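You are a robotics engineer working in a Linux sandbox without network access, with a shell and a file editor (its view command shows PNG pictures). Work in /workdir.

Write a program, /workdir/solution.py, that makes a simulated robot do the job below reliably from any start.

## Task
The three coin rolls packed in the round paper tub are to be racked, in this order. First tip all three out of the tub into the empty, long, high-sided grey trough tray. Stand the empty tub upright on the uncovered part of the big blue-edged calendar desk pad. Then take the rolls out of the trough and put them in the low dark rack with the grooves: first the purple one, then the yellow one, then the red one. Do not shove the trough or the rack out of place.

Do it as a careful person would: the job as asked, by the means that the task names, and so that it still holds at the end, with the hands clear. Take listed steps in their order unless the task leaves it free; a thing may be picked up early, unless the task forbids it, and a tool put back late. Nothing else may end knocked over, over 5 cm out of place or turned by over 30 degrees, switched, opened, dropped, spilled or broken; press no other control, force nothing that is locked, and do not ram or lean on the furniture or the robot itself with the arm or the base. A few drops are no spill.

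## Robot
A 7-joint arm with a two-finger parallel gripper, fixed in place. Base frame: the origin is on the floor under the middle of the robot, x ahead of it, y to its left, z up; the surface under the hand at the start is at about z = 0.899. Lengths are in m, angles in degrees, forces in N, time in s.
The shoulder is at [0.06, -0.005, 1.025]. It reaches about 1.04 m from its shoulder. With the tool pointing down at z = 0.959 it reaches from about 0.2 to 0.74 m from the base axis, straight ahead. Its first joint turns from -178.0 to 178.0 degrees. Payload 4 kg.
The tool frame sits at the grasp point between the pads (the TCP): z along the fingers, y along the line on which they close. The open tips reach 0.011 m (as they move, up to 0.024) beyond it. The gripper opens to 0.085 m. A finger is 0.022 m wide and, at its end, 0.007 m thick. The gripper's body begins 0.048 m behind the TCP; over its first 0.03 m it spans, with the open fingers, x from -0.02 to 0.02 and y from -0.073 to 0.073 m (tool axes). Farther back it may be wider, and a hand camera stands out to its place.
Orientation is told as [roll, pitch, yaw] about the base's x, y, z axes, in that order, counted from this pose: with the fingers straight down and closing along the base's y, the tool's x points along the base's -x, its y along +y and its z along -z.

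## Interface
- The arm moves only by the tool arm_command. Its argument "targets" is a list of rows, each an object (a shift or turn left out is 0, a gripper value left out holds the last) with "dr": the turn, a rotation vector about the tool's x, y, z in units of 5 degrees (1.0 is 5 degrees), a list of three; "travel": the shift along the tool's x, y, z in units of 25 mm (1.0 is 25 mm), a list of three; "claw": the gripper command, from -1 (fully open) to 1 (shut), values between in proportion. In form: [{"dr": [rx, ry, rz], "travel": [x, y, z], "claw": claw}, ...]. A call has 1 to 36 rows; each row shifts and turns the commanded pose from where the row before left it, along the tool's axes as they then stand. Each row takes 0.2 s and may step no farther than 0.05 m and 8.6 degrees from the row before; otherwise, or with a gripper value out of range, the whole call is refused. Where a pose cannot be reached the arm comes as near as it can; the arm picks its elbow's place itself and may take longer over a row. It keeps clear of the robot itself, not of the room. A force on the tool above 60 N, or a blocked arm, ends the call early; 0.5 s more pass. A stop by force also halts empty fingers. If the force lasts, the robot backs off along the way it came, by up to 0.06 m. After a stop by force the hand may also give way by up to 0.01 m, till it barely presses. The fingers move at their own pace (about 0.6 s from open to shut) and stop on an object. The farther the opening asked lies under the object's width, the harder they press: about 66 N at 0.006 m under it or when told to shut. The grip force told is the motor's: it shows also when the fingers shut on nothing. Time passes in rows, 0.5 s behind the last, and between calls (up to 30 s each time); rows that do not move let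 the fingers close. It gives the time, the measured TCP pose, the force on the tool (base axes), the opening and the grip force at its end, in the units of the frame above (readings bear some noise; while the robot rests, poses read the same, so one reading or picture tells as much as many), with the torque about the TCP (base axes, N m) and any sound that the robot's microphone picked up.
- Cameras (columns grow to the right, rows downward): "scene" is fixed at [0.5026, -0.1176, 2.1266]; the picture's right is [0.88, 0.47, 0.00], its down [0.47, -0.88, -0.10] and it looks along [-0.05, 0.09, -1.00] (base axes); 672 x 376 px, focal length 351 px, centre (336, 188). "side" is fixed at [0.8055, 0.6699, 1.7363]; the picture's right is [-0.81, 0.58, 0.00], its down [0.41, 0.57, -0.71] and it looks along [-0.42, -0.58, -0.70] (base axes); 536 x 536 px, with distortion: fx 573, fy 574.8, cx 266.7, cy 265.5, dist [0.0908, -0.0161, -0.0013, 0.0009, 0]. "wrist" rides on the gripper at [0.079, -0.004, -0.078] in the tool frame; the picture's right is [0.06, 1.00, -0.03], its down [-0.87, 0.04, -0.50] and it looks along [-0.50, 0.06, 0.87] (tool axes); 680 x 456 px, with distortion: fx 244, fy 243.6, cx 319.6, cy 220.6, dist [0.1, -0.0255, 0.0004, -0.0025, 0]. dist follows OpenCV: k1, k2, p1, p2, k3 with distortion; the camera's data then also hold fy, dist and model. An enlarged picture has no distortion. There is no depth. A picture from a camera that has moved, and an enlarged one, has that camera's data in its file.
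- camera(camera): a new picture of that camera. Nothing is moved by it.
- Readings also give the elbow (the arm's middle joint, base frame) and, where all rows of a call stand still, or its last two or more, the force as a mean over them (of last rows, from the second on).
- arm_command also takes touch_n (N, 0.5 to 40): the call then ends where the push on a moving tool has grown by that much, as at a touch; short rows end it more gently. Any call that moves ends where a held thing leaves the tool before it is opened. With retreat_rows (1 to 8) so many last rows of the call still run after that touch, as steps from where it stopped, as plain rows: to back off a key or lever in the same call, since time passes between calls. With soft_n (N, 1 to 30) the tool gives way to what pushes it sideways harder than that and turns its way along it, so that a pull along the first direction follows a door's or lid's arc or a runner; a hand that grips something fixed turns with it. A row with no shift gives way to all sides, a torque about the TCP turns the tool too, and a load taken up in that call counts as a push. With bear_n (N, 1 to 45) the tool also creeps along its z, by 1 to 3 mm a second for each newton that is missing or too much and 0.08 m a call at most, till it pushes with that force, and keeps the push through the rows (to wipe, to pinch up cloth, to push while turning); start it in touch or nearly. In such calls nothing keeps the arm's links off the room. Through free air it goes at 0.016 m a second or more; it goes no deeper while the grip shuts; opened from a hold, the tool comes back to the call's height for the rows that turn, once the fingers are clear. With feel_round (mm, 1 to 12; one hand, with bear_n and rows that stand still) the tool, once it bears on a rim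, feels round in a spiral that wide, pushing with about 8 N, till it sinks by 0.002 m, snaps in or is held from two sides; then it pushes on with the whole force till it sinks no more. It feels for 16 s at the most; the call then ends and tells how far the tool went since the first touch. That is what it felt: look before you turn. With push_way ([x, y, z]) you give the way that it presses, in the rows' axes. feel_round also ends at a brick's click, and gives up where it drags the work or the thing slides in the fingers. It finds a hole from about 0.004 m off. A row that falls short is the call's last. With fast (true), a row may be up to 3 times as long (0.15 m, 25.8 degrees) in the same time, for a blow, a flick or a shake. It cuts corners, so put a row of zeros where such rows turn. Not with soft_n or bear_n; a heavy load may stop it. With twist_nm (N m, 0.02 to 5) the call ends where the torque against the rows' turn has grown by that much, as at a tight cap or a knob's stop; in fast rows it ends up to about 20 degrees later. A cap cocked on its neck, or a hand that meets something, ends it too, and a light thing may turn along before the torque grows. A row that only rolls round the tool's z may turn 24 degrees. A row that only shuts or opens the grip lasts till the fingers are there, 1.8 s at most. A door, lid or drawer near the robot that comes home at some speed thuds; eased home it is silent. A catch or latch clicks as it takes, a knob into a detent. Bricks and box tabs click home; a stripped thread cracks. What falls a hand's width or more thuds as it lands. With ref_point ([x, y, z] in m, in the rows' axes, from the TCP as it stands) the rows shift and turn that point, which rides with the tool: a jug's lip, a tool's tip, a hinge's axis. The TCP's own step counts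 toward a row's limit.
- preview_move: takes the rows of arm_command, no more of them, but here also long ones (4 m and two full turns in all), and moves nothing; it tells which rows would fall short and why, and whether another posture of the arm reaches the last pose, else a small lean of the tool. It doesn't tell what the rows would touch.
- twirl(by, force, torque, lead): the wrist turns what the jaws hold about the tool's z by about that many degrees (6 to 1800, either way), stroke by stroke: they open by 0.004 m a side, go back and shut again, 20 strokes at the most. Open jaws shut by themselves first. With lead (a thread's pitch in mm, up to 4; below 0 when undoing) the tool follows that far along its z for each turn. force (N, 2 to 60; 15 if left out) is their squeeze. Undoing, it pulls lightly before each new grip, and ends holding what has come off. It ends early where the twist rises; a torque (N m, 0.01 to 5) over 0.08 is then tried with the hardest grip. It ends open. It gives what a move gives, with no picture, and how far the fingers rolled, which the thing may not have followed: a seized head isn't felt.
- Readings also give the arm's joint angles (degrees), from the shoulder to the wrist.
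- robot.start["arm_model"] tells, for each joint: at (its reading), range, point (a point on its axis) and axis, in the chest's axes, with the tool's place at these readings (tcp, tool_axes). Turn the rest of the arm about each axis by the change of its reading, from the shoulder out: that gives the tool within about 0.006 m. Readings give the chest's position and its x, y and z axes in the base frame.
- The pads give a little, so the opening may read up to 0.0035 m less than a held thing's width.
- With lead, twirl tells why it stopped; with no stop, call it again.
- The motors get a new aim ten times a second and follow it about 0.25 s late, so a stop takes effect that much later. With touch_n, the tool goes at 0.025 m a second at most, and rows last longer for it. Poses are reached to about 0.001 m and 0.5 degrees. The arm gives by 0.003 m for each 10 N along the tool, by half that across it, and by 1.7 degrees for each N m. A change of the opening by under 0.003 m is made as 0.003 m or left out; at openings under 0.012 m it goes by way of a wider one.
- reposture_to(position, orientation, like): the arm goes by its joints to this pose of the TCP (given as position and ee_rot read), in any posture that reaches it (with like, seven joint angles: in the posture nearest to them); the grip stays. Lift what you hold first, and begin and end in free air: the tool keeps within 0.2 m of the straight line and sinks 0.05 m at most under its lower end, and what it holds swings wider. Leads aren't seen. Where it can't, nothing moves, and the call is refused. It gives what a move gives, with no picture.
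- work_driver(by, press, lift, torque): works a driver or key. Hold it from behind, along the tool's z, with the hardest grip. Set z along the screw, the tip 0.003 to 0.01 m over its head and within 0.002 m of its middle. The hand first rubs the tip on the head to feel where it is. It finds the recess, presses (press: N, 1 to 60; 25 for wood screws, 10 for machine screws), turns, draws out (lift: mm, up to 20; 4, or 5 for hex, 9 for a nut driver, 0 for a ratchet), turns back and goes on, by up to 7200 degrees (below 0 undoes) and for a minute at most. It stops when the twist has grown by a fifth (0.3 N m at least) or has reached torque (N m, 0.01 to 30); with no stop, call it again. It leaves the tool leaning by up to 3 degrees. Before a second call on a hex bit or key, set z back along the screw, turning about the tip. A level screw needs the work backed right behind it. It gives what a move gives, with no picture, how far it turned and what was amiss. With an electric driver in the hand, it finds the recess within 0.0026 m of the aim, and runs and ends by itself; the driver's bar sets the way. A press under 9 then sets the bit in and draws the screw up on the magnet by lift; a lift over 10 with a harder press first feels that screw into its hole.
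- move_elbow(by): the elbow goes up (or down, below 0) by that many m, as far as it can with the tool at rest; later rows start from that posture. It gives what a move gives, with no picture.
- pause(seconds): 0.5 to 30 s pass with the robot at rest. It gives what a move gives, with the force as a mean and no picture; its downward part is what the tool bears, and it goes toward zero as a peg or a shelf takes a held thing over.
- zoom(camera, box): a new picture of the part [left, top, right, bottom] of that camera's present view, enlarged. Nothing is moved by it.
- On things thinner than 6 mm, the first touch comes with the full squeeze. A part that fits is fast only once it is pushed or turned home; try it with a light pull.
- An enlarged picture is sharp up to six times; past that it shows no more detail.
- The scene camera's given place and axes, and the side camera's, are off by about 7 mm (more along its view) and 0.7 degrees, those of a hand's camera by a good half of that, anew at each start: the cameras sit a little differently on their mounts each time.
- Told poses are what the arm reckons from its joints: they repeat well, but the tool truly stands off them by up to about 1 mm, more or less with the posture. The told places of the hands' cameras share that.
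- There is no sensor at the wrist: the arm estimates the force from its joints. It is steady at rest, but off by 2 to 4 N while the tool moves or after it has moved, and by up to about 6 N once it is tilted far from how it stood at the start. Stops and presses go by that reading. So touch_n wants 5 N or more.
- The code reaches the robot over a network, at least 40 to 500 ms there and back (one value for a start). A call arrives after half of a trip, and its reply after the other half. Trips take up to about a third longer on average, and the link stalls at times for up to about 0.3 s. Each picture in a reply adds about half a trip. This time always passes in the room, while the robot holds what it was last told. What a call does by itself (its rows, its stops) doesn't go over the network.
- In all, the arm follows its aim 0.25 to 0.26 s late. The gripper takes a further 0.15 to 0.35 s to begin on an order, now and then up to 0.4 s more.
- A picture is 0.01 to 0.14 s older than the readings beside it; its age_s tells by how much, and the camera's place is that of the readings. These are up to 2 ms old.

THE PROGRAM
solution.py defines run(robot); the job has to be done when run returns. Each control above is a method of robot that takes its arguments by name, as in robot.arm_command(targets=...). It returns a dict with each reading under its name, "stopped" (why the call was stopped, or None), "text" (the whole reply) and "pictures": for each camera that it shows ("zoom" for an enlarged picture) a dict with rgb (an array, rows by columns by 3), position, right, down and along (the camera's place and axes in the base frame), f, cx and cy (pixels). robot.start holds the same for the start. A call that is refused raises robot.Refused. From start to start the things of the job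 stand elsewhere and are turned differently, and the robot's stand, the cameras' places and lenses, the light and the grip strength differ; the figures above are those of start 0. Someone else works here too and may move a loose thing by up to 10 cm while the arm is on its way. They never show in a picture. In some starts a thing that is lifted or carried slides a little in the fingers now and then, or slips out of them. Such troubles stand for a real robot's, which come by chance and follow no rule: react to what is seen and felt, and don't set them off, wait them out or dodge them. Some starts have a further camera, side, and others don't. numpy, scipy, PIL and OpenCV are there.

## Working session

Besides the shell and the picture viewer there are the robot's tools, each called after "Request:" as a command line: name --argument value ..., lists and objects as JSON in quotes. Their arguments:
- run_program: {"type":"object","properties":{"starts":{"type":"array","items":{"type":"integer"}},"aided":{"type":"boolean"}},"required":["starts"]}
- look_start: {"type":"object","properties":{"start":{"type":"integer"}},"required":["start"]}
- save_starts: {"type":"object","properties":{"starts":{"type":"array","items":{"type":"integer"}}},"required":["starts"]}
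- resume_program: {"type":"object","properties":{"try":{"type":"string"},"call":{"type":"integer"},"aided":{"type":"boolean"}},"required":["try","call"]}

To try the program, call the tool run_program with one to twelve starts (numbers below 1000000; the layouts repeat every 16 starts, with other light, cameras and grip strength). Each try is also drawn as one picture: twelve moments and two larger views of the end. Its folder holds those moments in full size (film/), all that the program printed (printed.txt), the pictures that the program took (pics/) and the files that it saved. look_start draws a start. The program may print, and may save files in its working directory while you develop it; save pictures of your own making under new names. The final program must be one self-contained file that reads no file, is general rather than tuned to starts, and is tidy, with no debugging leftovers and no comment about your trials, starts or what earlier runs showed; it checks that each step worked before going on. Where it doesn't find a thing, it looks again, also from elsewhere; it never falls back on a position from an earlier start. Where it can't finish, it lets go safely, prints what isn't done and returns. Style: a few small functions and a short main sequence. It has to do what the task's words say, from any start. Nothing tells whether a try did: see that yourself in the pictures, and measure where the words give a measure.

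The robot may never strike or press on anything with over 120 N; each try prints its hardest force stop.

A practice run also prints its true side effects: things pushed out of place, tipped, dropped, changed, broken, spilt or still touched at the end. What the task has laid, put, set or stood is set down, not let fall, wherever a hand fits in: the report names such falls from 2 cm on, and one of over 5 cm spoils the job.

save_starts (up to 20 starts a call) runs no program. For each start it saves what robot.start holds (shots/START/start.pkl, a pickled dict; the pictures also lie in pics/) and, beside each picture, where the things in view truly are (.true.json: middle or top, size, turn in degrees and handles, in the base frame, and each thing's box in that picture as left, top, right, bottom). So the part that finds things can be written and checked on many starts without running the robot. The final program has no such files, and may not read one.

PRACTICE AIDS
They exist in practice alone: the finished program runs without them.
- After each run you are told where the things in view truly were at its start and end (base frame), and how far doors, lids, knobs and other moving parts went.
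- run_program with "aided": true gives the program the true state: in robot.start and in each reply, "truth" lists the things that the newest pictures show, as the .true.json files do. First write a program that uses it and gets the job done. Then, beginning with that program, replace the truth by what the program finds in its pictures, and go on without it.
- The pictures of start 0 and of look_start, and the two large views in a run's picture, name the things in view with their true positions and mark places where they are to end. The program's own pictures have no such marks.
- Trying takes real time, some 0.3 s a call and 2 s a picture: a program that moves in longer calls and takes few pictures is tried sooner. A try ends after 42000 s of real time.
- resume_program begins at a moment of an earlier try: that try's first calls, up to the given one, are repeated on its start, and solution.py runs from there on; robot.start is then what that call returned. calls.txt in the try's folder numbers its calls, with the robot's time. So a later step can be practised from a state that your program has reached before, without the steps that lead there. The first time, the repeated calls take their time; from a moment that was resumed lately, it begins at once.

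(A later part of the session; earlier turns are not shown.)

View /tmp/m.png

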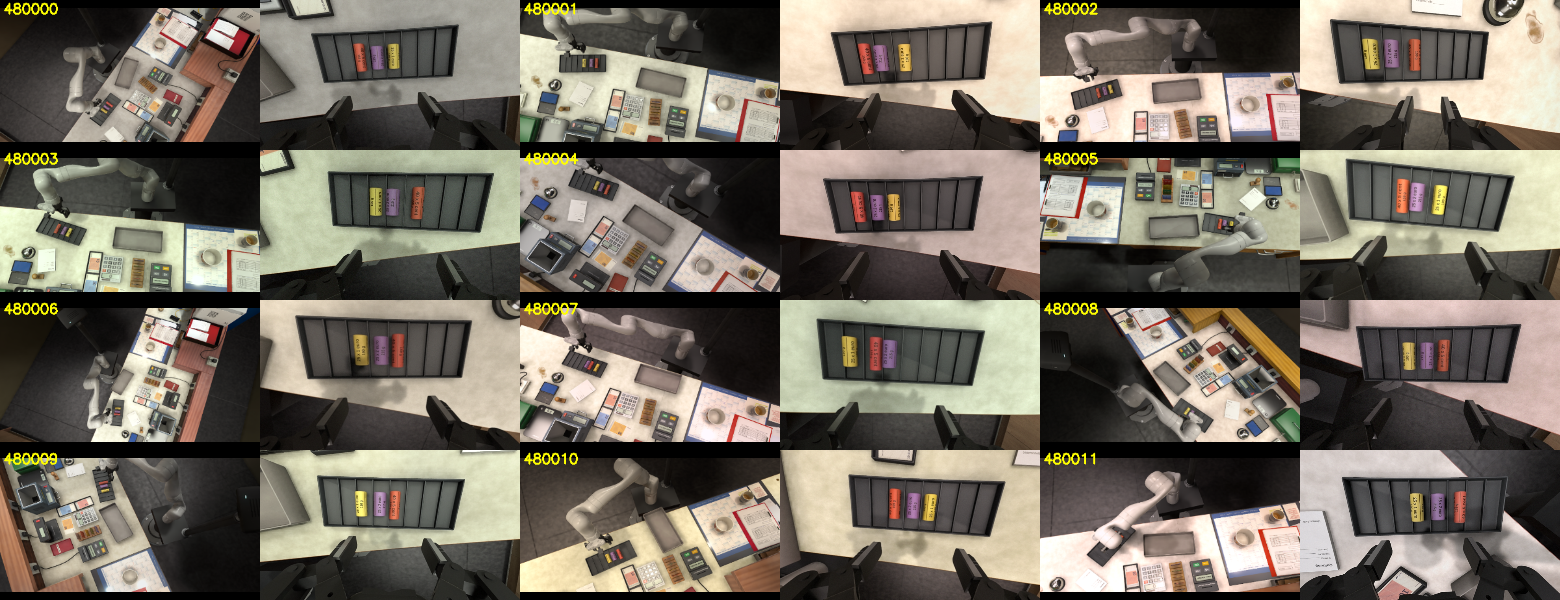

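View /workdir/runs/060_start480003/film.png

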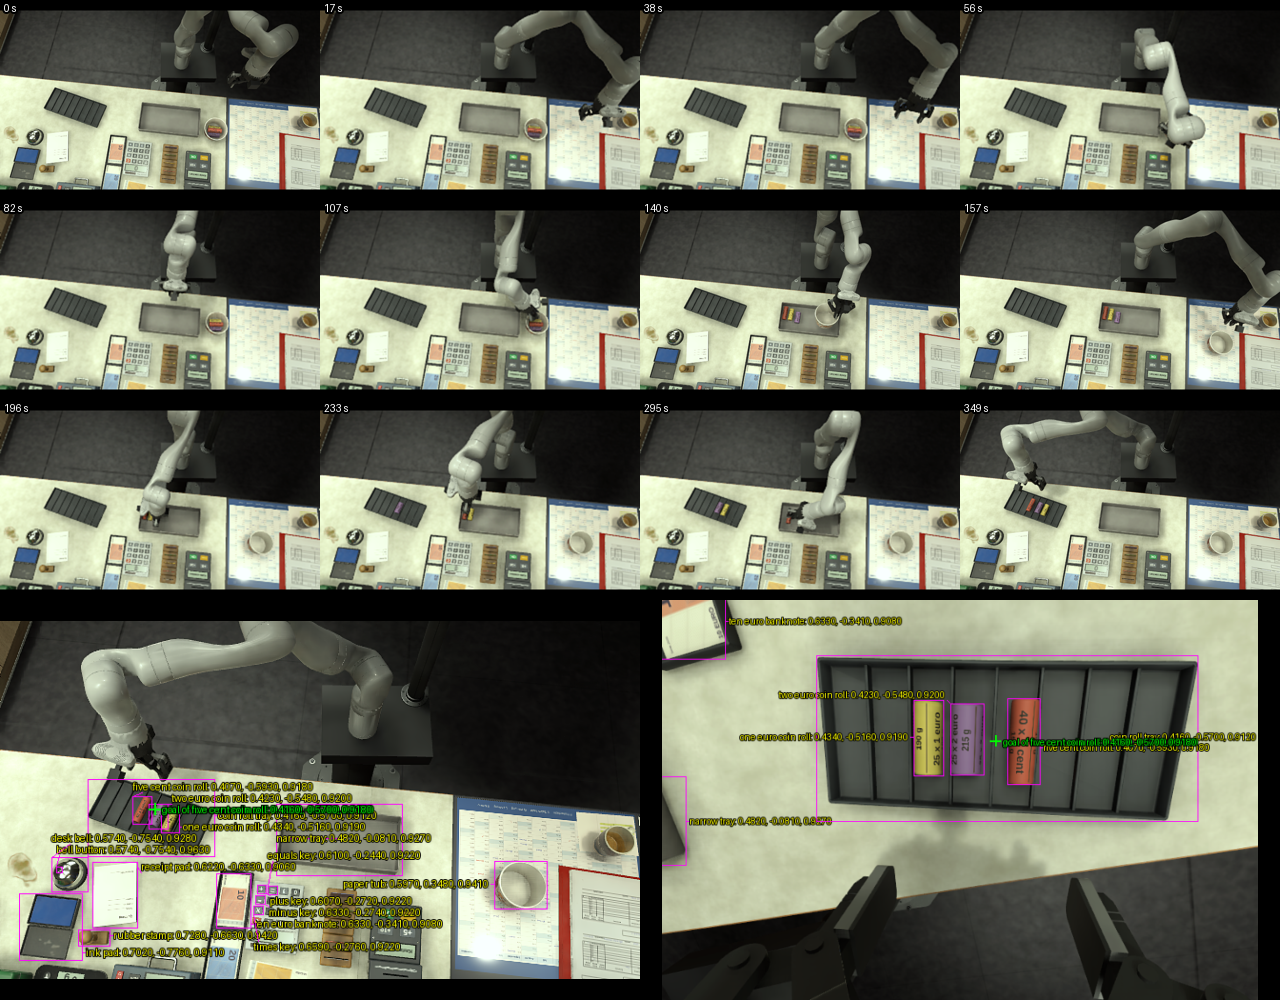

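View /workdir/runs/060_start480007/film.png

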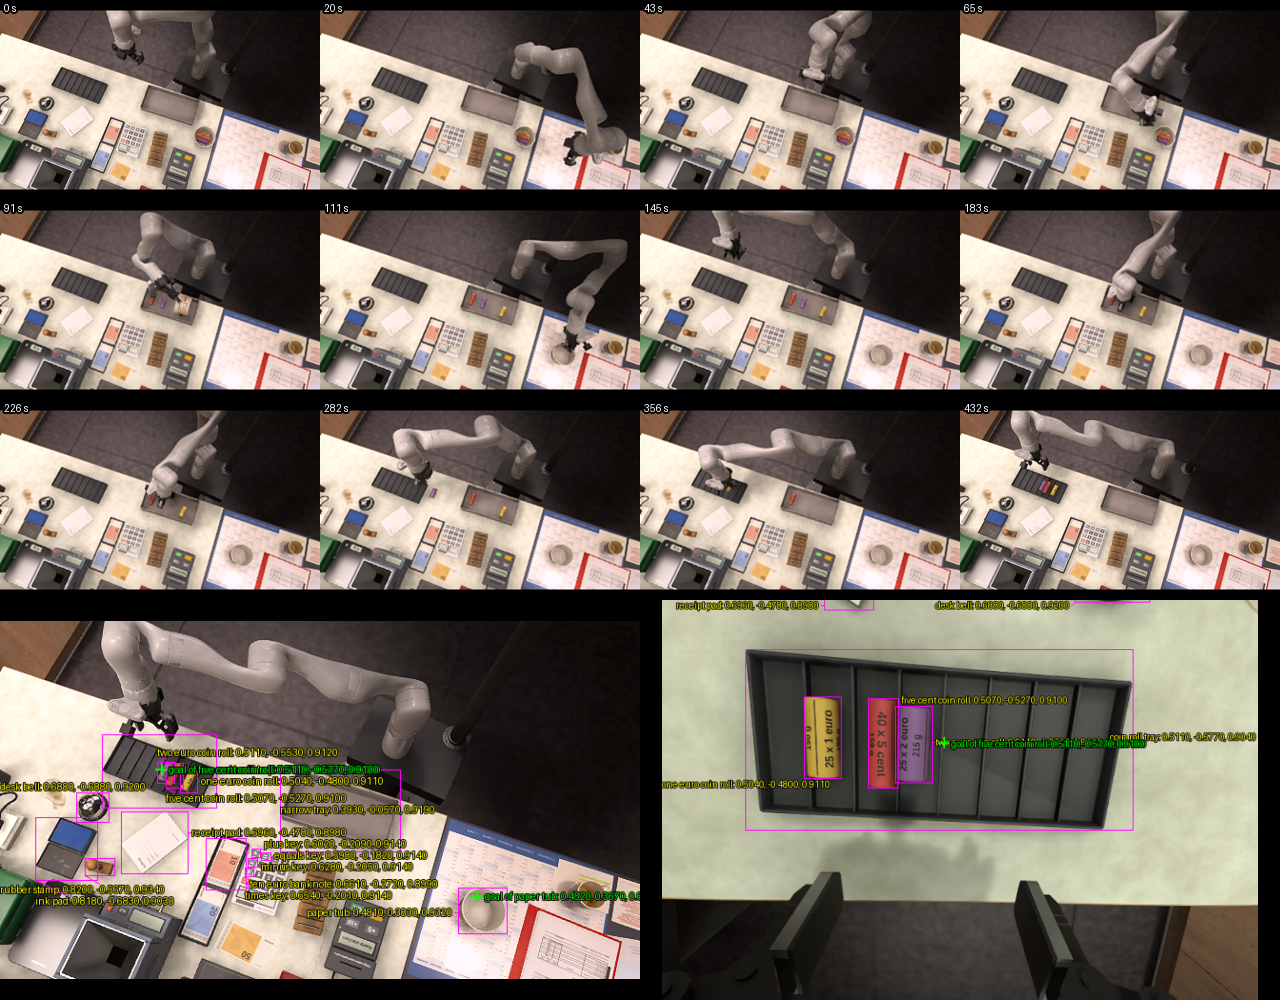

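```bash
cd /workdir; awk 'NR>=30 && NR<=50' runs/060_start480003/calls.txt | cut -c1-200
```

```text
30 47.1 s camera
31 47.5 s preview_move
32 48.6 s arm_command
33 55.9 s reposture_to
34 56.1 s preview_move
35 57.4 s arm_command
36 57.6 s camera
37 59.8 s arm_command
38 60.0 s preview_move
39 61.1 s arm_command
40 64.5 s reposture_to
41 64.7 s preview_move
42 66.0 s arm_command
43 66.2 s preview_move
44 66.4 s camera
45 67.8 s arm_command
46 70.6 s arm_command
47 71.9 s arm_command
48 73.8 s arm_command
49 75.2 s arm_command
50 75.3 s preview_move
```

Request:
run_program --starts '[480012,480013,480014,480015,655009,655010,655012,655014,655018,655020,655021,655022]'

```text
start 480012: the program ran to its end; ended at 363 s after 186 calls; force stops 0; side effects: none; picture: runs/061_start480012/film.png
truly, at the start (base frame, m): paper tub middle [0.495, 0.183, 0.935], turned -68.0 degrees; narrow tray middle [0.42, -0.083, 0.925], turned 91.0 degrees; desk pad top [0.482, 0.368, 0.903], turned -86.0 degrees; two euro coin roll middle [0.508, 0.189, 0.917], turned 112.0 degrees; coin roll tray middle [0.503, -0.555, 0.909], turned -75.0 degrees; one euro coin roll middle [0.479, 0.176, 0.916], turned 108.0 degrees; five cent coin roll middle [0.493, 0.173, 0.937], turned 128.0 degrees; player card middle [0.621, -0.009, 0.948], turned -91.0 degrees; zero key middle [0.618, -0.132, 0.92], slid to -0.0 (shut 0.0, open 0.002); comma key middle [0.62, -0.16, 0.919], slid to -0.0 (shut 0.0, open 0.002); equals key middle [0.622, -0.188, 0.92], slid to -0.0 (shut 0.0, open 0.002); plus key middle [0.624, -0.216, 0.919], slid to -0.0 (shut 0.0, open 0.002); one key middle [0.644, -0.13, 0.92], slid to -0.0 (shut 0.0, open 0.002); two key middle [0.646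, -0.158, 0.92], slid to -0.0 (shut 0.0, open 0.002); player card middle [0.657, -0.01, 0.948], turned -91.0 degrees; three key middle [0.648, -0.186, 0.92], slid to -0.0 (shut 0.0, open 0.002)
truly, at the end (base frame, m): paper tub middle [0.518, 0.388, 0.938], turned -141.0 degrees; narrow tray middle [0.421, -0.088, 0.925], turned 92.0 degrees; desk pad top [0.482, 0.368, 0.903], turned -86.0 degrees; two euro coin roll middle [0.494, -0.506, 0.918], turned 15.0 degrees; coin roll tray middle [0.503, -0.556, 0.909], turned -75.0 degrees; one euro coin roll middle [0.503, -0.543, 0.916], turned 15.0 degrees; five cent coin roll middle [0.483, -0.468, 0.915], turned -165.0 degrees; bell button middle [0.668, -0.697, 0.96], slid to -0.0 (shut 0.0, open 0.005); receipt pad middle [0.686, -0.547, 0.903], turned -62.0 degrees; desk bell middle [0.668, -0.697, 0.926], turned -86.0 degrees; ten euro banknote middle [0.66, -0.281, 0.905], its own corners [[0.6, -0.32, 0.904], [0.727, -0.308, 0.904], [0.72, -0.241, 0.904], [0.594, -0.253, 0.904]], 100% lying open; rubber stamp middle [0.806, -0.583, 0.939], turned -78.0 degrees; ink pad middle [0.798, -0.698, 0.908], turned -86.0 degrees; plus key middle [0.624, -0.216, 0.919], slid to -0.0 (shut 0.0, open 0.002); minus key middle [0.65, -0.214, 0.92], slid to -0.0 (shut 0.0, open 0.002); equals key middle [0.622, -0.188, 0.92], slid to -0.0 (shut 0.0, open 0.002)
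truly, parts that move: zero key slides from 0 (shut) to 2 (open) mm: -0 at the start, -0 to -0 on the way, -0 at the end; comma key slides from 0 (shut) to 2 (open) mm: -0 at the start, -0 to -0 on the way, -0 at the end; equals key slides from 0 (shut) to 2 (open) mm: -0 at the start, -0 to -0 on the way, -0 at the end; plus key slides from 0 (shut) to 2 (open) mm: -0 at the start, -0 to -0 on the way, -0 at the end; one key slides from 0 (shut) to 2 (open) mm: -0 at the start, -0 to -0 on the way, -0 at the end; two key slides from 0 (shut) to 2 (open) mm: -0 at the start, -0 to -0 on the way, -0 at the end; three key slides from 0 (shut) to 2 (open) mm: -0 at the start, -0 to -0 on the way, -0 at the end; pay out key slides from 0 (shut) to 2 (open) mm: -0 at the start, -0 to -0 on the way, -0 at the end

start 480013: the program ran to its end; ended at 273 s after 179 calls; force stops 0; side effects: none; picture: runs/061_start480013/film.png
truly, at the start (base frame, m): paper tub middle [0.447, 0.193, 0.931], turned -99.0 degrees; narrow tray middle [0.439, -0.039, 0.921], turned 1.0 degrees; desk pad top [0.442, 0.385, 0.899], turned -87.0 degrees; two euro coin roll middle [0.461, 0.191, 0.913], turned 81.0 degrees; coin roll tray middle [0.443, -0.43, 0.905], turned 80.0 degrees; one euro coin roll middle [0.43, 0.195, 0.912], turned 77.0 degrees; five cent coin roll middle [0.444, 0.193, 0.93], turned -101.0 degrees; mug middle [0.324, 0.643, 0.941], turned 132.0 degrees
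truly, at the end (base frame, m): paper tub middle [0.494, 0.39, 0.934], turned -114.0 degrees; narrow tray middle [0.439, -0.039, 0.921], turned 0.0 degrees; desk pad top [0.443, 0.385, 0.899], turned -87.0 degrees; two euro coin roll middle [0.447, -0.409, 0.914], turned -11.0 degrees; coin roll tray middle [0.443, -0.43, 0.905], turned 80.0 degrees; one euro coin roll middle [0.456, -0.373, 0.913], turned -11.0 degrees; five cent coin roll middle [0.441, -0.449, 0.912], turned 170.0 degrees; ten euro banknote middle [0.616, -0.265, 0.901], its own corners [[0.556, -0.303, 0.901], [0.682, -0.293, 0.901], [0.677, -0.226, 0.901], [0.55, -0.237, 0.901]], 100% lying open; receipt pad middle [0.663, -0.516, 0.899], turned -103.0 degrees; plus key middle [0.58, -0.2, 0.916], slid to -0.0 (shut 0.0, open 0.002); minus key middle [0.606, -0.198, 0.916], slid to -0.0 (shut 0.0, open 0.002); equals key middle [0.579, -0.172, 0.916], slid to -0.0 (shut 0.0, open 0.002); times key middle [0.632, -0.197, 0.916], slid to -0.0 (shut 0.0, open 0.002); three key middle [0.605, -0.17, 0.916], slid to -0.0 (shut 0.0, open 0.002); bell button middle [0.621, -0.681, 0.956], slid to -0.0 (shut 0.0, open 0.005); comma key middle [0.577, -0.144, 0.916], slid to -0.0 (shut 0.0, open 0.002)
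truly, parts that move: pay out key slides from 0 (shut) to 2 (open) mm: -0 at the start, -0 to -0 on the way, -0 at the end; plus five key slides from 0 (shut) to 2 (open) mm: -0 at the start, -0 to -0 on the way, -0 at the end; ok key slides from 0 (shut) to 2 (open) mm: -0 at the start, -0 to -0 on the way, -0 at the end; plus ten key slides from 0 (shut) to 2 (open) mm: -0 at the start, -0 to -0 on the way, -0 at the end; zero key slides from 0 (shut) to 2 (open) mm: -0 at the start, -0 to -0 on the way, -0 at the end; comma key slides from 0 (shut) to 2 (open) mm: -0 at the start, -0 to -0 on the way, -0 at the end; one key slides from 0 (shut) to 2 (open) mm: -0 at the start, -0 to -0 on the way, -0 at the end; equals key slides from 0 (shut) to 2 (open) mm: -0 at the start, -0 to -0 on the way, -0 at the end

start 480014: the program ran to its end; ended at 323 s after 177 calls; force stops 0; side effects: none; picture: runs/061_start480014/film.png
truly, at the start (base frame, m): paper tub middle [0.499, 0.083, 0.934], turned -85.0 degrees; narrow tray middle [0.394, -0.066, 0.924], turned 65.0 degrees; desk pad top [0.506, 0.265, 0.902], turned -96.0 degrees; two euro coin roll middle [0.513, 0.084, 0.916], turned 95.0 degrees; coin roll tray middle [0.321, -0.401, 0.908], turned 91.0 degrees; one euro coin roll middle [0.486, 0.081, 0.915], turned 95.0 degrees; five cent coin roll middle [0.497, 0.082, 0.934], turned -85.0 degrees; player card middle [0.588, -0.158, 0.947], turned -93.0 degrees; zero key middle [0.557, -0.251, 0.919], slid to -0.0 (shut 0.0, open 0.002); comma key middle [0.555, -0.279, 0.919], slid to -0.0 (shut 0.0, open 0.002); equals key middle [0.552, -0.307, 0.919], slid to -0.0 (shut 0.0, open 0.002); one key middle [0.583, -0.254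, 0.919], slid to -0.0 (shut 0.0, open 0.002); plus key middle [0.549, -0.335, 0.919], slid to -0.0 (shut 0.0, open 0.002); two key middle [0.58, -0.282, 0.919], slid to -0.0 (shut 0.0, open 0.002); player card middle [0.624, -0.16, 0.947], turned -93.0 degrees; three key middle [0.578, -0.31, 0.919], slid to -0.0 (shut 0.0, open 0.002)
truly, at the end (base frame, m): paper tub middle [0.469, 0.273, 0.937], turned -135.0 degrees; narrow tray middle [0.394, -0.066, 0.924], turned 65.0 degrees; desk pad top [0.506, 0.265, 0.902], turned -96.0 degrees; two euro coin roll middle [0.319, -0.378, 0.917], turned 1.0 degrees; coin roll tray middle [0.321, -0.401, 0.908], turned 91.0 degrees; one euro coin roll middle [0.321, -0.422, 0.916], turned -179.0 degrees; five cent coin roll middle [0.319, -0.343, 0.915], turned -179.0 degrees; plus key middle [0.549, -0.335, 0.919], slid to -0.0 (shut 0.0, open 0.002); equals key middle [0.552, -0.307, 0.919], slid to -0.0 (shut 0.0, open 0.002); ten euro banknote middle [0.574, -0.405, 0.904], its own corners [[0.508, -0.433, 0.904], [0.635, -0.443, 0.904], [0.64, -0.376, 0.904], [0.513, -0.367, 0.904]], 100% lying open; comma key middle [0.555, -0.279, 0.919], slid to -0.0 (shut 0.0, open 0.002); minus key middle [0.575, -0.337, 0.919], slid to -0.0 (shut 0.0, open 0.002); three key middle [0.578, -0.31, 0.919], slid to -0.0 (shut 0.0, open 0.002); zero key middle [0.557, -0.251, 0.919], slid to -0.0 (shut 0.0, open 0.002); receipt pad middle [0.501, -0.631, 0.902], turned -117.0 degrees; two key middle [0.58, -0.282, 0.919], slid to -0.0 (shut 0.0, open 0.002)
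truly, parts that move: zero key slides from 0 (shut) to 2 (open) mm: -0 at the start, -0 to -0 on the way, -0 at the end; comma key slides from 0 (shut) to 2 (open) mm: -0 at the start, -0 to -0 on the way, -0 at the end; equals key slides from 0 (shut) to 2 (open) mm: -0 at the start, -0 to -0 on the way, -0 at the end; one key slides from 0 (shut) to 2 (open) mm: -0 at the start, -0 to -0 on the way, -0 at the end; plus key slides from 0 (shut) to 2 (open) mm: -0 at the start, -0 to -0 on the way, -0 at the end; two key slides from 0 (shut) to 2 (open) mm: -0 at the start, -0 to -0 on the way, -0 at the end; three key slides from 0 (shut) to 2 (open) mm: -0 at the start, -0 to -0 on the way, -0 at the end; pay out key slides from 0 (shut) to 2 (open) mm: -0 at the start, -0 to -0 on the way, -0 at the end

start 480015: the program ran to its end; ended at 499 s after 302 calls; force stops 0; side effects: none; picture: runs/061_start480015/film.png
truly, at the start (base frame, m): paper tub middle [0.546, 0.17, 0.925], turned -103.0 degrees; narrow tray middle [0.486, -0.051, 0.915], turned 3.0 degrees; desk pad top [0.55, 0.35, 0.894], turned -94.0 degrees; two euro coin roll middle [0.557, 0.168, 0.907], turned 82.0 degrees; coin roll tray middle [0.416, -0.442, 0.9], turned 109.0 degrees; one euro coin roll middle [0.53, 0.172, 0.906], turned 83.0 degrees; five cent coin roll middle [0.541, 0.172, 0.925], turned -97.0 degrees; zero key middle [0.615, -0.164, 0.91], slid to -0.0 (shut 0.0, open 0.002); comma key middle [0.613, -0.192, 0.91], slid to -0.0 (shut 0.0, open 0.002); equals key middle [0.611, -0.22, 0.91], slid to -0.0 (shut 0.0, open 0.002); plus key middle [0.609, -0.248, 0.91], slid to -0.0 (shut 0.0, open 0.002); player card middle [0.648, -0.043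, 0.938], turned -101.0 degrees; one key middle [0.641, -0.166, 0.91], slid to -0.0 (shut 0.0, open 0.002); two key middle [0.639, -0.194, 0.91], slid to -0.0 (shut 0.0, open 0.002); three key middle [0.637, -0.222, 0.91], slid to -0.0 (shut 0.0, open 0.002); minus key middle [0.635, -0.25, 0.91], slid to -0.0 (shut 0.0, open 0.002)
truly, at the end (base frame, m): paper tub middle [0.522, 0.363, 0.928], turned -129.0 degrees; narrow tray middle [0.486, -0.054, 0.915], turned 3.0 degrees; desk pad top [0.55, 0.35, 0.894], turned -94.0 degrees; two euro coin roll middle [0.41, -0.422, 0.908], turned 19.0 degrees; coin roll tray middle [0.416, -0.442, 0.9], turned 109.0 degrees; one euro coin roll middle [0.423, -0.458, 0.907], turned 19.0 degrees; five cent coin roll middle [0.395, -0.383, 0.906], turned -161.0 degrees; receipt pad middle [0.634, -0.542, 0.894], turned -49.0 degrees; ten euro banknote middle [0.636, -0.317, 0.895], its own corners [[0.571, -0.348, 0.895], [0.698, -0.354, 0.895], [0.701, -0.287, 0.895], [0.574, -0.281, 0.895]], 100% lying open; plus key middle [0.609, -0.248, 0.91], slid to -0.0 (shut 0.0, open 0.002); minus key middle [0.635, -0.25, 0.91], slid to -0.0 (shut 0.0, open 0.002); equals key middle [0.611, -0.22, 0.91], slid to -0.0 (shut 0.0, open 0.002); bell button middle [0.586, -0.731, 0.95], slid to -0.0 (shut 0.0, open 0.005); desk bell middle [0.586, -0.731, 0.916], turned -94.0 degrees; three key middle [0.637, -0.222, 0.91], slid to -0.0 (shut 0.0, open 0.002); times key middle [0.661, -0.252, 0.91], slid to -0.0 (shut 0.0, open 0.002)
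truly, parts that move: zero key slides from 0 (shut) to 2 (open) mm: -0 at the start, -0 to -0 on the way, -0 at the end; comma key slides from 0 (shut) to 2 (open) mm: -0 at the start, -0 to -0 on the way, -0 at the end; equals key slides from 0 (shut) to 2 (open) mm: -0 at the start, -0 to -0 on the way, -0 at the end; plus key slides from 0 (shut) to 2 (open) mm: -0 at the start, -0 to -0 on the way, -0 at the end; one key slides from 0 (shut) to 2 (open) mm: -0 at the start, -0 to -0 on the way, -0 at the end; two key slides from 0 (shut) to 2 (open) mm: -0 at the start, -0 to -0 on the way, -0 at the end; three key slides from 0 (shut) to 2 (open) mm: -0 at the start, -0 to -0 on the way, -0 at the end; minus key slides from 0 (shut) to 2 (open) mm: -0 at the start, -0 to -0 on the way, -0 at the end
What the hand held slipped out at 77 s.
What the hand held slipped out at 276 s.
What the hand held slipped out at 313 s.
What the hand held slipped out at 441 s.

start 655009: the program ran to its end; ended at 301 s after 179 calls; force stops 0; side effects: none; picture: runs/061_start655009/film.png
truly, at the start (base frame, m): paper tub middle [0.531, 0.15, 0.933], turned -77.0 degrees; narrow tray middle [0.468, -0.068, 0.922], turned -7.0 degrees; desk pad top [0.536, 0.336, 0.901], turned -94.0 degrees; two euro coin roll middle [0.545, 0.153, 0.915], turned 103.0 degrees; coin roll tray middle [0.393, -0.59, 0.907], turned 98.0 degrees; one euro coin roll middle [0.519, 0.147, 0.914], turned 103.0 degrees; five cent coin roll middle [0.53, 0.15, 0.933], turned -77.0 degrees; plus key middle [0.593, -0.262, 0.917], slid to -0.0 (shut 0.0, open 0.002); equals key middle [0.595, -0.234, 0.917], slid to -0.0 (shut 0.0, open 0.002); comma key middle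 [0.597, -0.206, 0.917], slid to -0.0 (shut 0.0, open 0.002); zero key middle [0.599, -0.179, 0.917], slid to -0.0 (shut 0.0, open 0.002); minus key middle [0.619, -0.264, 0.917], slid to -0.0 (shut 0.0, open 0.002); three key middle [0.621, -0.236, 0.917], slid to -0.0 (shut 0.0, open 0.002); two key middle [0.623, -0.208, 0.917], slid to -0.0 (shut 0.0, open 0.002); player card middle [0.601, -0.083, 0.946], turned -88.0 degrees; one key middle [0.625, -0.181, 0.917], slid to -0.0 (shut 0.0, open 0.002)
truly, at the end (base frame, m): paper tub middle [0.534, 0.345, 0.936], turned -132.0 degrees; narrow tray middle [0.468, -0.068, 0.922], turned -7.0 degrees; desk pad top [0.536, 0.336, 0.901], turned -94.0 degrees; two euro coin roll middle [0.386, -0.537, 0.915], turned 8.0 degrees; coin roll tray middle [0.393, -0.59, 0.907], turned 98.0 degrees; one euro coin roll middle [0.39, -0.57, 0.914], turned 8.0 degrees; five cent coin roll middle [0.38, -0.499, 0.913], turned -172.0 degrees; desk bell middle [0.567, -0.745, 0.923], turned -94.0 degrees; receipt pad middle [0.607, -0.565, 0.901], turned -109.0 degrees; ink pad middle [0.696, -0.765, 0.906], turned -94.0 degrees; rubber stamp middle [0.72, -0.651, 0.937], turned -86.0 degrees; ten euro banknote middle [0.619, -0.332, 0.903], its own corners [[0.554, -0.362, 0.902], [0.681, -0.368, 0.902], [0.685, -0.301, 0.902], [0.558, -0.295, 0.902]], 100% lying open; plus key middle [0.593, -0.262, 0.917], slid to -0.0 (shut 0.0, open 0.002)
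truly, parts that move: plus key slides from 0 (shut) to 2 (open) mm: -0 at the start, -0 to -0 on the way, -0 at the end; equals key slides from 0 (shut) to 2 (open) mm: -0 at the start, -0 to -0 on the way, -0 at the end; comma key slides from 0 (shut) to 2 (open) mm: -0 at the start, -0 to -0 on the way, -0 at the end; zero key slides from 0 (shut) to 2 (open) mm: -0 at the start, -0 to -0 on the way, -0 at the end; minus key slides from 0 (shut) to 2 (open) mm: -0 at the start, -0 to -0 on the way, -0 at the end; three key slides from 0 (shut) to 2 (open) mm: -0 at the start, -0 to -0 on the way, -0 at the end; two key slides from 0 (shut) to 2 (open) mm: -0 at the start, -0 to -0 on the way, -0 at the end; one key slides from 0 (shut) to 2 (open) mm: -0 at the start, -0 to -0 on the way, -0 at the end

start 655010: the program ran to its end; ended at 280 s after 186 calls; force stops 0; side effects: none; picture: runs/061_start655010/film.png
truly, at the start (base frame, m): paper tub middle [0.537, 0.134, 0.925], turned -85.0 degrees; narrow tray middle [0.483, -0.114, 0.914], turned 5.0 degrees; desk pad top [0.545, 0.324, 0.893], turned -89.0 degrees; two euro coin roll middle [0.551, 0.135, 0.907], turned 95.0 degrees; coin roll tray middle [0.496, -0.624, 0.899], turned 108.0 degrees; one euro coin roll middle [0.524, 0.132, 0.906], turned 95.0 degrees; five cent coin roll middle [0.535, 0.133, 0.925], turned -85.0 degrees
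truly, at the end (base frame, m): paper tub middle [0.568, 0.334, 0.928], turned -136.0 degrees; narrow tray middle [0.483, -0.114, 0.914], turned 5.0 degrees; desk pad top [0.545, 0.324, 0.893], turned -89.0 degrees; two euro coin roll middle [0.48, -0.576, 0.907], turned 18.0 degrees; coin roll tray middle [0.496, -0.624, 0.899], turned 108.0 degrees; one euro coin roll middle [0.463, -0.535, 0.906], turned 18.0 degrees; five cent coin roll middle [0.49, -0.606, 0.905], turned -162.0 degrees; receipt pad middle [0.667, -0.597, 0.893], turned -71.0 degrees; bell button middle [0.67, -0.75, 0.95], slid to -0.0 (shut 0.0, open 0.005); desk bell middle [0.67, -0.75, 0.915], turned -89.0 degrees; rubber stamp middle [0.814, -0.644, 0.929], turned -81.0 degrees; ink pad middle [0.799, -0.759, 0.898], turned -89.0 degrees; ten euro banknote middle [0.686, -0.334, 0.895], its own corners [[0.624, -0.37, 0.894], [0.75, -0.365, 0.894], [0.748, -0.298, 0.894], [0.621, -0.303, 0.894]], 100% lying open; plus key middle [0.653, -0.267, 0.909], slid to -0.0 (shut 0.0, open 0.002); minus key middle [0.679, -0.267, 0.909], slid to -0.0 (shut 0.0, open 0.002)
truly, parts that move: pay out key slides from 0 (shut) to 2 (open) mm: -0 at the start, -0 to -0 on the way, -0 at the end; plus five key slides from 0 (shut) to 2 (open) mm: -0 at the start, -0 to -0 on the way, -0 at the end; ok key slides from 0 (shut) to 2 (open) mm: -0 at the start, -0 to -0 on the way, -0 at the end; plus ten key slides from 0 (shut) to 2 (open) mm: -0 at the start, -0 to -0 on the way, -0 at the end; zero key slides from 0 (shut) to 2 (open) mm: -0 at the start, -0 to -0 on the way, -0 at the end; comma key slides from 0 (shut) to 2 (open) mm: -0 at the start, -0 to -0 on the way, -0 at the end; equals key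 slides from 0 (shut) to 2 (open) mm: -0 at the start, -0 to -0 on the way, -0 at the end; one key slides from 0 (shut) to 2 (open) mm: -0 at the start, -0 to -0 on the way, -0 at the end

start 655012: the program ran to its end; ended at 284 s after 178 calls; force stops 0; side effects: none; picture: runs/061_start655012/film.png
truly, at the start (base frame, m): paper tub middle [0.503, 0.128, 0.943], turned -79.0 degrees; narrow tray middle [0.47, -0.11, 0.932], turned -2.0 degrees; desk pad top [0.502, 0.314, 0.911], turned -90.0 degrees; two euro coin roll middle [0.517, 0.13, 0.925], turned 101.0 degrees; coin roll tray middle [0.421, -0.557, 0.917], turned -78.0 degrees; one euro coin roll middle [0.49, 0.125, 0.924], turned 101.0 degrees; five cent coin roll middle [0.502, 0.127, 0.943], turned 100.0 degrees; player card middle [0.608, -0.077, 0.956], turned -91.0 degrees; ok key middle [0.633, 0.028, 0.941], slid to -0.0 (shut 0.0, open 0.002); pay out key middle [0.633, 0.08, 0.941], slid to -0.0 (shut 0.0, open 0.002); player card middle [0.644, -0.078, 0.956], turned -91.0 degrees; plus ten key middle [0.671, 0.028, 0.941], slid to -0.0 (shut 0.0, open 0.002); plus five key middle [0.671, 0.08, 0.941], slid to -0.0 (shut 0.0, open 0.002); player card middle [0.68, -0.079, 0.956], turned -91.0 degrees; zero key middle [0.604, -0.194, 0.927], slid to -0.0 (shut 0.0, open 0.002); card rack middle [0.678, -0.079, 0.921], turned -91.0 degrees
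truly, at the end (base frame, m): paper tub middle [0.521, 0.334, 0.946], turned -127.0 degrees; narrow tray middle [0.47, -0.111, 0.932], turned -2.0 degrees; desk pad top [0.502, 0.314, 0.911], turned -90.0 degrees; two euro coin roll middle [0.411, -0.5, 0.925], turned 12.0 degrees; coin roll tray middle [0.421, -0.556, 0.917], turned -78.0 degrees; one euro coin roll middle [0.416, -0.537, 0.924], turned 12.0 degrees; five cent coin roll middle [0.426, -0.581, 0.923], turned 12.0 degrees; receipt pad middle [0.627, -0.545, 0.911], turned -64.0 degrees; bell button middle [0.615, -0.761, 0.968], slid to -0.0 (shut 0.0, open 0.005); desk bell middle [0.615, -0.761, 0.933], turned -90.0 degrees; ten euro banknote middle [0.636, -0.345, 0.913], its own corners [[0.573, -0.38, 0.912], [0.7, -0.377, 0.912], [0.698, -0.31, 0.912], [0.571, -0.313, 0.912]], 100% lying open; plus key middle [0.604, -0.278, 0.927], slid to -0.0 (shut 0.0, open 0.002); minus key middle [0.63, -0.278, 0.927], slid to -0.0 (shut 0.0, open 0.002); equals key middle [0.604, -0.25, 0.927], slid to -0.0 (shut 0.0, open 0.002); rubber stamp middle [0.76, -0.656, 0.947], turned -82.0 degrees; times key middle [0.656, -0.278, 0.927], slid to -0.0 (shut 0.0, open 0.002)
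truly, parts that move: ok key slides from 0 (shut) to 2 (open) mm: -0 at the start, -0 to -0 on the way, -0 at the end; pay out key slides from 0 (shut) to 2 (open) mm: -0 at the start, -0 to -0 on the way, -0 at the end; plus ten key slides from 0 (shut) to 2 (open) mm: -0 at the start, -0 to -0 on the way, -0 at the end; plus five key slides from 0 (shut) to 2 (open) mm: -0 at the start, -0 to -0 on the way, -0 at the end; zero key slides from 0 (shut) to 2 (open) mm: -0 at the start, -0 to -0 on the way, -0 at the end; comma key slides from 0 (shut) to 2 (open) mm: -0 at the start, -0 to -0 on the way, -0 at the end; one key slides from 0 (shut) to 2 (open) mm: -0 at the start, -0 to -0 on the way, -0 at the end; equals key slides from 0 (shut) to 2 (open) mm: -0 at the start, -0 to -0 on the way, -0 at the end

start 655014: the program ran to its end; ended at 475 s after 323 calls; force stops 0; side effects: none; picture: runs/061_start655014/film.png
truly, at the start (base frame, m): paper tub middle [0.524, 0.119, 0.935], turned -86.0 degrees; narrow tray middle [0.345, -0.193, 0.925], turned -16.0 degrees; desk pad top [0.54, 0.303, 0.903], turned -97.0 degrees; two euro coin roll middle [0.538, 0.12, 0.917], turned 94.0 degrees; coin roll tray middle [0.382, -0.561, 0.909], turned 98.0 degrees; one euro coin roll middle [0.51, 0.118, 0.916], turned 94.0 degrees; five cent coin roll middle [0.522, 0.119, 0.935], turned -86.0 degrees; plus key middle [0.553, -0.294, 0.92], slid to -0.0 (shut 0.0, open 0.002); equals key middle [0.556, -0.266, 0.92], slid to -0.0 (shut 0.0, open 0.002); comma key middle [0.558, -0.238, 0.92], slid to -0.0 (shut 0.0, open 0.002); zero key middle [0.561, -0.21, 0.92], slid to -0.0 (shut 0.0, open 0.002); minus key middle [0.579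, -0.296, 0.92], slid to -0.0 (shut 0.0, open 0.002); three key middle [0.582, -0.268, 0.92], slid to -0.0 (shut 0.0, open 0.002); two key middle [0.584, -0.241, 0.92], slid to -0.0 (shut 0.0, open 0.002); one key middle [0.587, -0.213, 0.92], slid to -0.0 (shut 0.0, open 0.002); times key middle [0.605, -0.299, 0.92], slid to -0.0 (shut 0.0, open 0.002)
truly, at the end (base frame, m): paper tub middle [0.555, 0.328, 0.938], turned -131.0 degrees; narrow tray middle [0.345, -0.193, 0.925], turned -16.0 degrees; desk pad top [0.54, 0.303, 0.903], turned -97.0 degrees; two euro coin roll middle [0.377, -0.539, 0.918], turned 8.0 degrees; coin roll tray middle [0.382, -0.561, 0.909], turned 98.0 degrees; one euro coin roll middle [0.373, -0.506, 0.916], turned 9.0 degrees; five cent coin roll middle [0.387, -0.586, 0.916], turned -172.0 degrees; receipt pad middle [0.575, -0.588, 0.903], turned -141.0 degrees; bell button middle [0.524, -0.778, 0.96], slid to -0.0 (shut 0.0, open 0.005); desk bell middle [0.524, -0.778, 0.926], turned -97.0 degrees; ten euro banknote middle [0.594, -0.368, 0.905], its own corners [[0.528, -0.395, 0.905], [0.654, -0.407, 0.905], [0.661, -0.34, 0.905], [0.534, -0.328, 0.905]], 100% lying open; plus key middle [0.553, -0.294, 0.92], slid to -0.0 (shut 0.0, open 0.002); minus key middle [0.579, -0.296, 0.92], slid to -0.0 (shut 0.0, open 0.002); rubber stamp middle [0.681, -0.692, 0.939], turned -89.0 degrees; equals key middle [0.556, -0.266, 0.92], slid to -0.0 (shut 0.0, open 0.002); times key middle [0.605, -0.299, 0.92], slid to -0.0 (shut 0.0, open 0.002)
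truly, parts that move: plus key slides from 0 (shut) to 2 (open) mm: -0 at the start, -0 to -0 on the way, -0 at the end; equals key slides from 0 (shut) to 2 (open) mm: -0 at the start, -0 to -0 on the way, -0 at the end; comma key slides from 0 (shut) to 2 (open) mm: -0 at the start, -0 to -0 on the way, -0 at the end; zero key slides from 0 (shut) to 2 (open) mm: -0 at the start, -0 to -0 on the way, -0 at the end; minus key slides from 0 (shut) to 2 (open) mm: -0 at the start, -0 to -0 on the way, -0 at the end; three key slides from 0 (shut) to 2 (open) mm: -0 at the start, -0 to -0 on the way, -0 at the end; two key slides from 0 (shut) to 2 (open) mm: -0 at the start, -0 to -0 on the way, -0 at the end; one key slides from 0 (shut) to 2 (open) mm: -0 at the start, -0 to -0 on the way, -0 at the end
What the hand held slipped out at 213 s.
What the hand held slipped out at 242 s.
What the hand held slipped out at 271 s.
What the hand held slipped out at 335 s.

start 655018: the program ran to its end; ended at 317 s after 181 calls; force stops 0; side effects: none; picture: runs/061_start655018/film.png
truly, at the start (base frame, m): paper tub middle [0.452, 0.166, 0.943], turned -73.0 degrees; narrow tray middle [0.393, -0.018, 0.933], turned 100.0 degrees; desk pad top [0.446, 0.344, 0.912], turned -85.0 degrees; two euro coin roll middle [0.465, 0.17, 0.925], turned 107.0 degrees; coin roll tray middle [0.486, -0.384, 0.918], turned -81.0 degrees; one euro coin roll middle [0.438, 0.161, 0.924], turned 107.0 degrees; five cent coin roll middle [0.45, 0.165, 0.943], turned -73.0 degrees; pay out key middle [0.599, 0.123, 0.942], slid to -0.0 (shut 0.0, open 0.002); ok key middle [0.604, 0.071, 0.942], slid to -0.0 (shut 0.0, open 0.002); plus five key middle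 [0.637, 0.127, 0.942], slid to -0.0 (shut 0.0, open 0.002); desk pad middle [0.47, 0.522, 0.91], turned -85.0 degrees; mug middle [0.318, 0.597, 0.953], turned 134.0 degrees; plus ten key middle [0.642, 0.075, 0.942], slid to -0.0 (shut 0.0, open 0.002)
truly, at the end (base frame, m): paper tub middle [0.467, 0.357, 0.946], turned -127.0 degrees; narrow tray middle [0.393, -0.018, 0.933], turned 100.0 degrees; desk pad top [0.446, 0.344, 0.912], turned -85.0 degrees; two euro coin roll middle [0.487, -0.365, 0.926], turned 10.0 degrees; coin roll tray middle [0.486, -0.384, 0.918], turned -81.0 degrees; one euro coin roll middle [0.491, -0.399, 0.925], turned 9.0 degrees; five cent coin roll middle [0.479, -0.322, 0.924], turned -171.0 degrees; ten euro banknote middle [0.642, -0.3, 0.913], its own corners [[0.583, -0.34, 0.913], [0.709, -0.325, 0.913], [0.701, -0.259, 0.913], [0.575, -0.274, 0.913]], 100% lying open; plus key middle [0.615, -0.232, 0.928], slid to -0.0 (shut 0.0, open 0.002); equals key middle [0.612, -0.205, 0.928], slid to -0.0 (shut 0.0, open 0.002); minus key middle [0.641, -0.229, 0.928], slid to -0.0 (shut 0.0, open 0.002); comma key middle [0.609, -0.177, 0.928], slid to -0.0 (shut 0.0, open 0.002); three key middle [0.638, -0.202, 0.928], slid to -0.0 (shut 0.0, open 0.002); times key middle [0.667, -0.226, 0.928], slid to -0.0 (shut 0.0, open 0.002); two key middle [0.635, -0.174, 0.928], slid to -0.0 (shut 0.0, open 0.002); zero key middle [0.605, -0.149, 0.928], slid to -0.0 (shut 0.0, open 0.002)
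truly, parts that move: pay out key slides from 0 (shut) to 2 (open) mm: -0 at the start, -0 to -0 on the way, -0 at the end; ok key slides from 0 (shut) to 2 (open) mm: -0 at the start, -0 to -0 on the way, -0 at the end; plus five key slides from 0 (shut) to 2 (open) mm: -0 at the start, -0 to -0 on the way, -0 at the end; plus ten key slides from 0 (shut) to 2 (open) mm: -0 at the start, -0 to -0 on the way, -0 at the end; zero key slides from 0 (shut) to 2 (open) mm: -0 at the start, -0 to -0 on the way, -0 at the end; comma key slides from 0 (shut) to 2 (open) mm: -0 at the start, -0 to -0 on the way, -0 at the end; one key slides from 0 (shut) to 2 (open) mm: -0 at the start, -0 to -0 on the way, -0 at the end; plus key slides from 0 (shut) to 2 (open) mm: -0 at the start, -0 to -0 on the way, -0 at the end

start 655020: the program ran to its end; ended at 326 s after 178 calls; force stops 0; side effects: none; picture: runs/061_start655020/film.png
truly, at the start (base frame, m): paper tub middle [0.495, 0.183, 0.935], turned -68.0 degrees; narrow tray middle [0.42, -0.083, 0.925], turned 91.0 degrees; desk pad top [0.482, 0.368, 0.903], turned -86.0 degrees; two euro coin roll middle [0.508, 0.189, 0.917], turned 112.0 degrees; coin roll tray middle [0.503, -0.555, 0.909], turned -75.0 degrees; one euro coin roll middle [0.479, 0.176, 0.916], turned 108.0 degrees; five cent coin roll middle [0.493, 0.173, 0.937], turned 128.0 degrees
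truly, at the end (base frame, m): paper tub middle [0.498, 0.388, 0.938], turned -140.0 degrees; narrow tray middle [0.419, -0.085, 0.925], turned 91.0 degrees; desk pad top [0.482, 0.368, 0.903], turned -86.0 degrees; two euro coin roll middle [0.491, -0.498, 0.918], turned 15.0 degrees; coin roll tray middle [0.503, -0.555, 0.909], turned -75.0 degrees; one euro coin roll middle [0.501, -0.537, 0.916], turned -165.0 degrees; five cent coin roll middle [0.51, -0.572, 0.915], turned -165.0 degrees; bell button middle [0.668, -0.697, 0.96], slid to -0.0 (shut 0.0, open 0.005); receipt pad middle [0.686, -0.547, 0.903], turned -62.0 degrees; desk bell middle [0.668, -0.697, 0.926], turned -86.0 degrees; rubber stamp middle [0.806, -0.583, 0.939], turned -78.0 degrees; ten euro banknote middle [0.66, -0.281, 0.905], its own corners [[0.6, -0.32, 0.904], [0.727, -0.308, 0.904], [0.72, -0.242, 0.904], [0.594, -0.253, 0.904]], 100% lying open; ink pad middle [0.798, -0.699, 0.908], turned -86.0 degrees; plus key middle [0.624, -0.216, 0.92], slid to -0.0 (shut 0.0, open 0.002); minus key middle [0.65, -0.214, 0.92], slid to -0.0 (shut 0.0, open 0.002); banknote tray middle [0.733, -0.276, 0.907], turned -86.0 degrees
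truly, parts that move: pay out key slides from 0 (shut) to 2 (open) mm: -0 at the start, -0 to -0 on the way, -0 at the end; plus five key slides from 0 (shut) to 2 (open) mm: -0 at the start, -0 to -0 on the way, -0 at the end; ok key slides from 0 (shut) to 2 (open) mm: -0 at the start, -0 to -0 on the way, -0 at the end; plus ten key slides from 0 (shut) to 2 (open) mm: -0 at the start, -0 to -0 on the way, -0 at the end; zero key slides from 0 (shut) to 2 (open) mm: -0 at the start, -0 to -0 on the way, -0 at the end; comma key slides from 0 (shut) to 2 (open) mm: -0 at the start, -0 to -0 on the way, -0 at the end; one key slides from 0 (shut) to 2 (open) mm: -0 at the start, -0 to -0 on the way, -0 at the end; equals key slides from 0 (shut) to 2 (open) mm: -0 at the start, -0 to -0 on the way, -0 at the end

start 655021: the program ran to its end; ended at 260 s after 178 calls; force stops 0; side effects: none; picture: runs/061_start655021/film.png
truly, at the start (base frame, m): paper tub middle [0.447, 0.193, 0.931], turned -99.0 degrees; narrow tray middle [0.439, -0.038, 0.921], turned 1.0 degrees; desk pad top [0.442, 0.385, 0.899], turned -87.0 degrees; two euro coin roll middle [0.461, 0.191, 0.913], turned 81.0 degrees; coin roll tray middle [0.444, -0.43, 0.905], turned 80.0 degrees; one euro coin roll middle [0.43, 0.196, 0.912], turned 77.0 degrees; five cent coin roll middle [0.444, 0.194, 0.93], turned -100.0 degrees; player card middle [0.581, -0.009, 0.944], turned -87.0 degrees; player card middle [0.617, -0.007, 0.944], turned -87.0 degrees; zero key middle [0.576, -0.116, 0.916], slid to -0.0 (shut 0.0, open 0.002); comma key middle [0.577, -0.144, 0.916], slid to -0.0 (shut 0.0, open 0.002); one key middle [0.601, -0.114, 0.916], slid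 to -0.0 (shut 0.0, open 0.002); equals key middle [0.579, -0.171, 0.916], slid to -0.0 (shut 0.0, open 0.002); ok key middle [0.591, 0.108, 0.93], slid to -0.0 (shut 0.0, open 0.002); player card middle [0.653, -0.005, 0.944], turned -87.0 degrees; two key middle [0.603, -0.142, 0.916], slid to -0.0 (shut 0.0, open 0.002)
truly, at the end (base frame, m): paper tub middle [0.465, 0.405, 0.934], turned -123.0 degrees; narrow tray middle [0.439, -0.039, 0.921], turned 0.0 degrees; desk pad top [0.442, 0.385, 0.899], turned -87.0 degrees; two euro coin roll middle [0.448, -0.411, 0.914], turned -10.0 degrees; coin roll tray middle [0.444, -0.43, 0.905], turned 80.0 degrees; one euro coin roll middle [0.441, -0.447, 0.913], turned -10.0 degrees; five cent coin roll middle [0.453, -0.374, 0.912], turned 170.0 degrees; ten euro banknote middle [0.616, -0.264, 0.901], its own corners [[0.556, -0.303, 0.901], [0.683, -0.292, 0.901], [0.677, -0.226, 0.901], [0.55, -0.236, 0.901]], 100% lying open; plus key middle [0.581, -0.199, 0.916], slid to -0.0 (shut 0.0, open 0.002); receipt pad middle [0.663, -0.516, 0.899], turned -103.0 degrees; minus key middle [0.607, -0.198, 0.916], slid to -0.0 (shut 0.0, open 0.002); equals key middle [0.579, -0.171, 0.916], slid to -0.0 (shut 0.0, open 0.002); times key middle [0.632, -0.196, 0.916], slid to -0.0 (shut 0.0, open 0.002); three key middle [0.605, -0.17, 0.916], slid to -0.0 (shut 0.0, open 0.002); comma key middle [0.577, -0.144, 0.916], slid to -0.0 (shut 0.0, open 0.002); desk bell middle [0.621, -0.681, 0.922], turned -87.0 degrees
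truly, parts that move: zero key slides from 0 (shut) to 2 (open) mm: -0 at the start, -0 to -0 on the way, -0 at the end; comma key slides from 0 (shut) to 2 (open) mm: -0 at the start, -0 to -0 on the way, -0 at the end; one key slides from 0 (shut) to 2 (open) mm: -0 at the start, -0 to -0 on the way, -0 at the end; equals key slides from 0 (shut) to 2 (open) mm: -0 at the start, -0 to -0 on the way, -0 at the end; ok key slides from 0 (shut) to 2 (open) mm: -0 at the start, -0 to -0 on the way, -0 at the end; two key slides from 0 (shut) to 2 (open) mm: -0 at the start, -0 to -0 on the way, -0 at the end; pay out key slides from 0 (shut) to 2 (open) mm: -0 at the start, -0 to -0 on the way, -0 at the end; plus five key slides from 0 (shut) to 2 (open) mm: -0 at the start, -0 to -0 on the way, -0 at the end

start 655022: the program ran to its end; ended at 814 s after 589 calls; force stops 0; side effects: roll tray was pushed out of place; picture: runs/061_start655022/film.png
truly, at the start (base frame, m): paper tub middle [0.499, 0.083, 0.934], turned -85.0 degrees; narrow tray middle [0.394, -0.066, 0.924], turned 65.0 degrees; desk pad top [0.506, 0.265, 0.902], turned -96.0 degrees; two euro coin roll middle [0.513, 0.084, 0.916], turned 95.0 degrees; coin roll tray middle [0.321, -0.401, 0.908], turned 91.0 degrees; one euro coin roll middle [0.486, 0.082, 0.915], turned 95.0 degrees; five cent coin roll middle [0.497, 0.082, 0.934], turned -85.0 degrees
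truly, at the end (base frame, m): paper tub middle [0.633, 0.23, 0.937], turned -147.0 degrees; narrow tray middle [0.365, -0.112, 0.924], turned 63.0 degrees; desk pad top [0.506, 0.265, 0.902], turned -96.0 degrees; two euro coin roll middle [0.54, -0.048, 0.913], turned 2.0 degrees; coin roll tray middle [0.321, -0.401, 0.908], turned 91.0 degrees; one euro coin roll middle [0.516, 0.231, 0.915], turned 20.0 degrees; five cent coin roll middle [0.521, -0.083, 0.911], turned 179.0 degrees; ok key middle [0.609, -0.033, 0.933], slid to -0.0 (shut 0.0, open 0.002); pay out key middle [0.614, 0.018, 0.933], slid to -0.0 (shut 0.0, open 0.002); plus ten key middle [0.646, -0.037, 0.933], slid to -0.0 (shut 0.0, open 0.002); player card middle [0.588, -0.158, 0.947], turned -93.0 degrees; plus five key middle [0.652, 0.015, 0.933], slid to -0.0 (shut 0.0, open 0.002); player card middle [0.624, -0.16, 0.947], turned -93.0 degrees; player card middle [0.66, -0.162, 0.947], turned -93.0 degrees; card terminal middle [0.679, -0.014, 0.927], turned -96.0 degrees; card rack middle [0.658, -0.162, 0.912], turned -93.0 degrees
truly, parts that move: pay out key slides from 0 (shut) to 2 (open) mm: -0 at the start, -0 to -0 on the way, -0 at the end; plus five key slides from 0 (shut) to 2 (open) mm: -0 at the start, -0 to -0 on the way, -0 at the end; ok key slides from 0 (shut) to 2 (open) mm: -0 at the start, -0 to -0 on the way, -0 at the end; plus ten key slides from 0 (shut) to 2 (open) mm: -0 at the start, -0 to -0 on the way, -0 at the end; zero key slides from 0 (shut) to 2 (open) mm: -0 at the start, -0 to -0 on the way, -0 at the end; comma key slides from 0 (shut) to 2 (open) mm: -0 at the start, -0 to -0 on the way, -0 at the end; one key slides from 0 (shut) to 2 (open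) mm: -0 at the start, -0 to -0 on the way, -0 at the end; equals key slides from 0 (shut) to 2 (open) mm: -0 at the start, -0 to -0 on the way, -0 at the end
What the hand held slipped out at 109 s.
Stopped: the purple roll could not be racked. Not done: racking the rolls.
```

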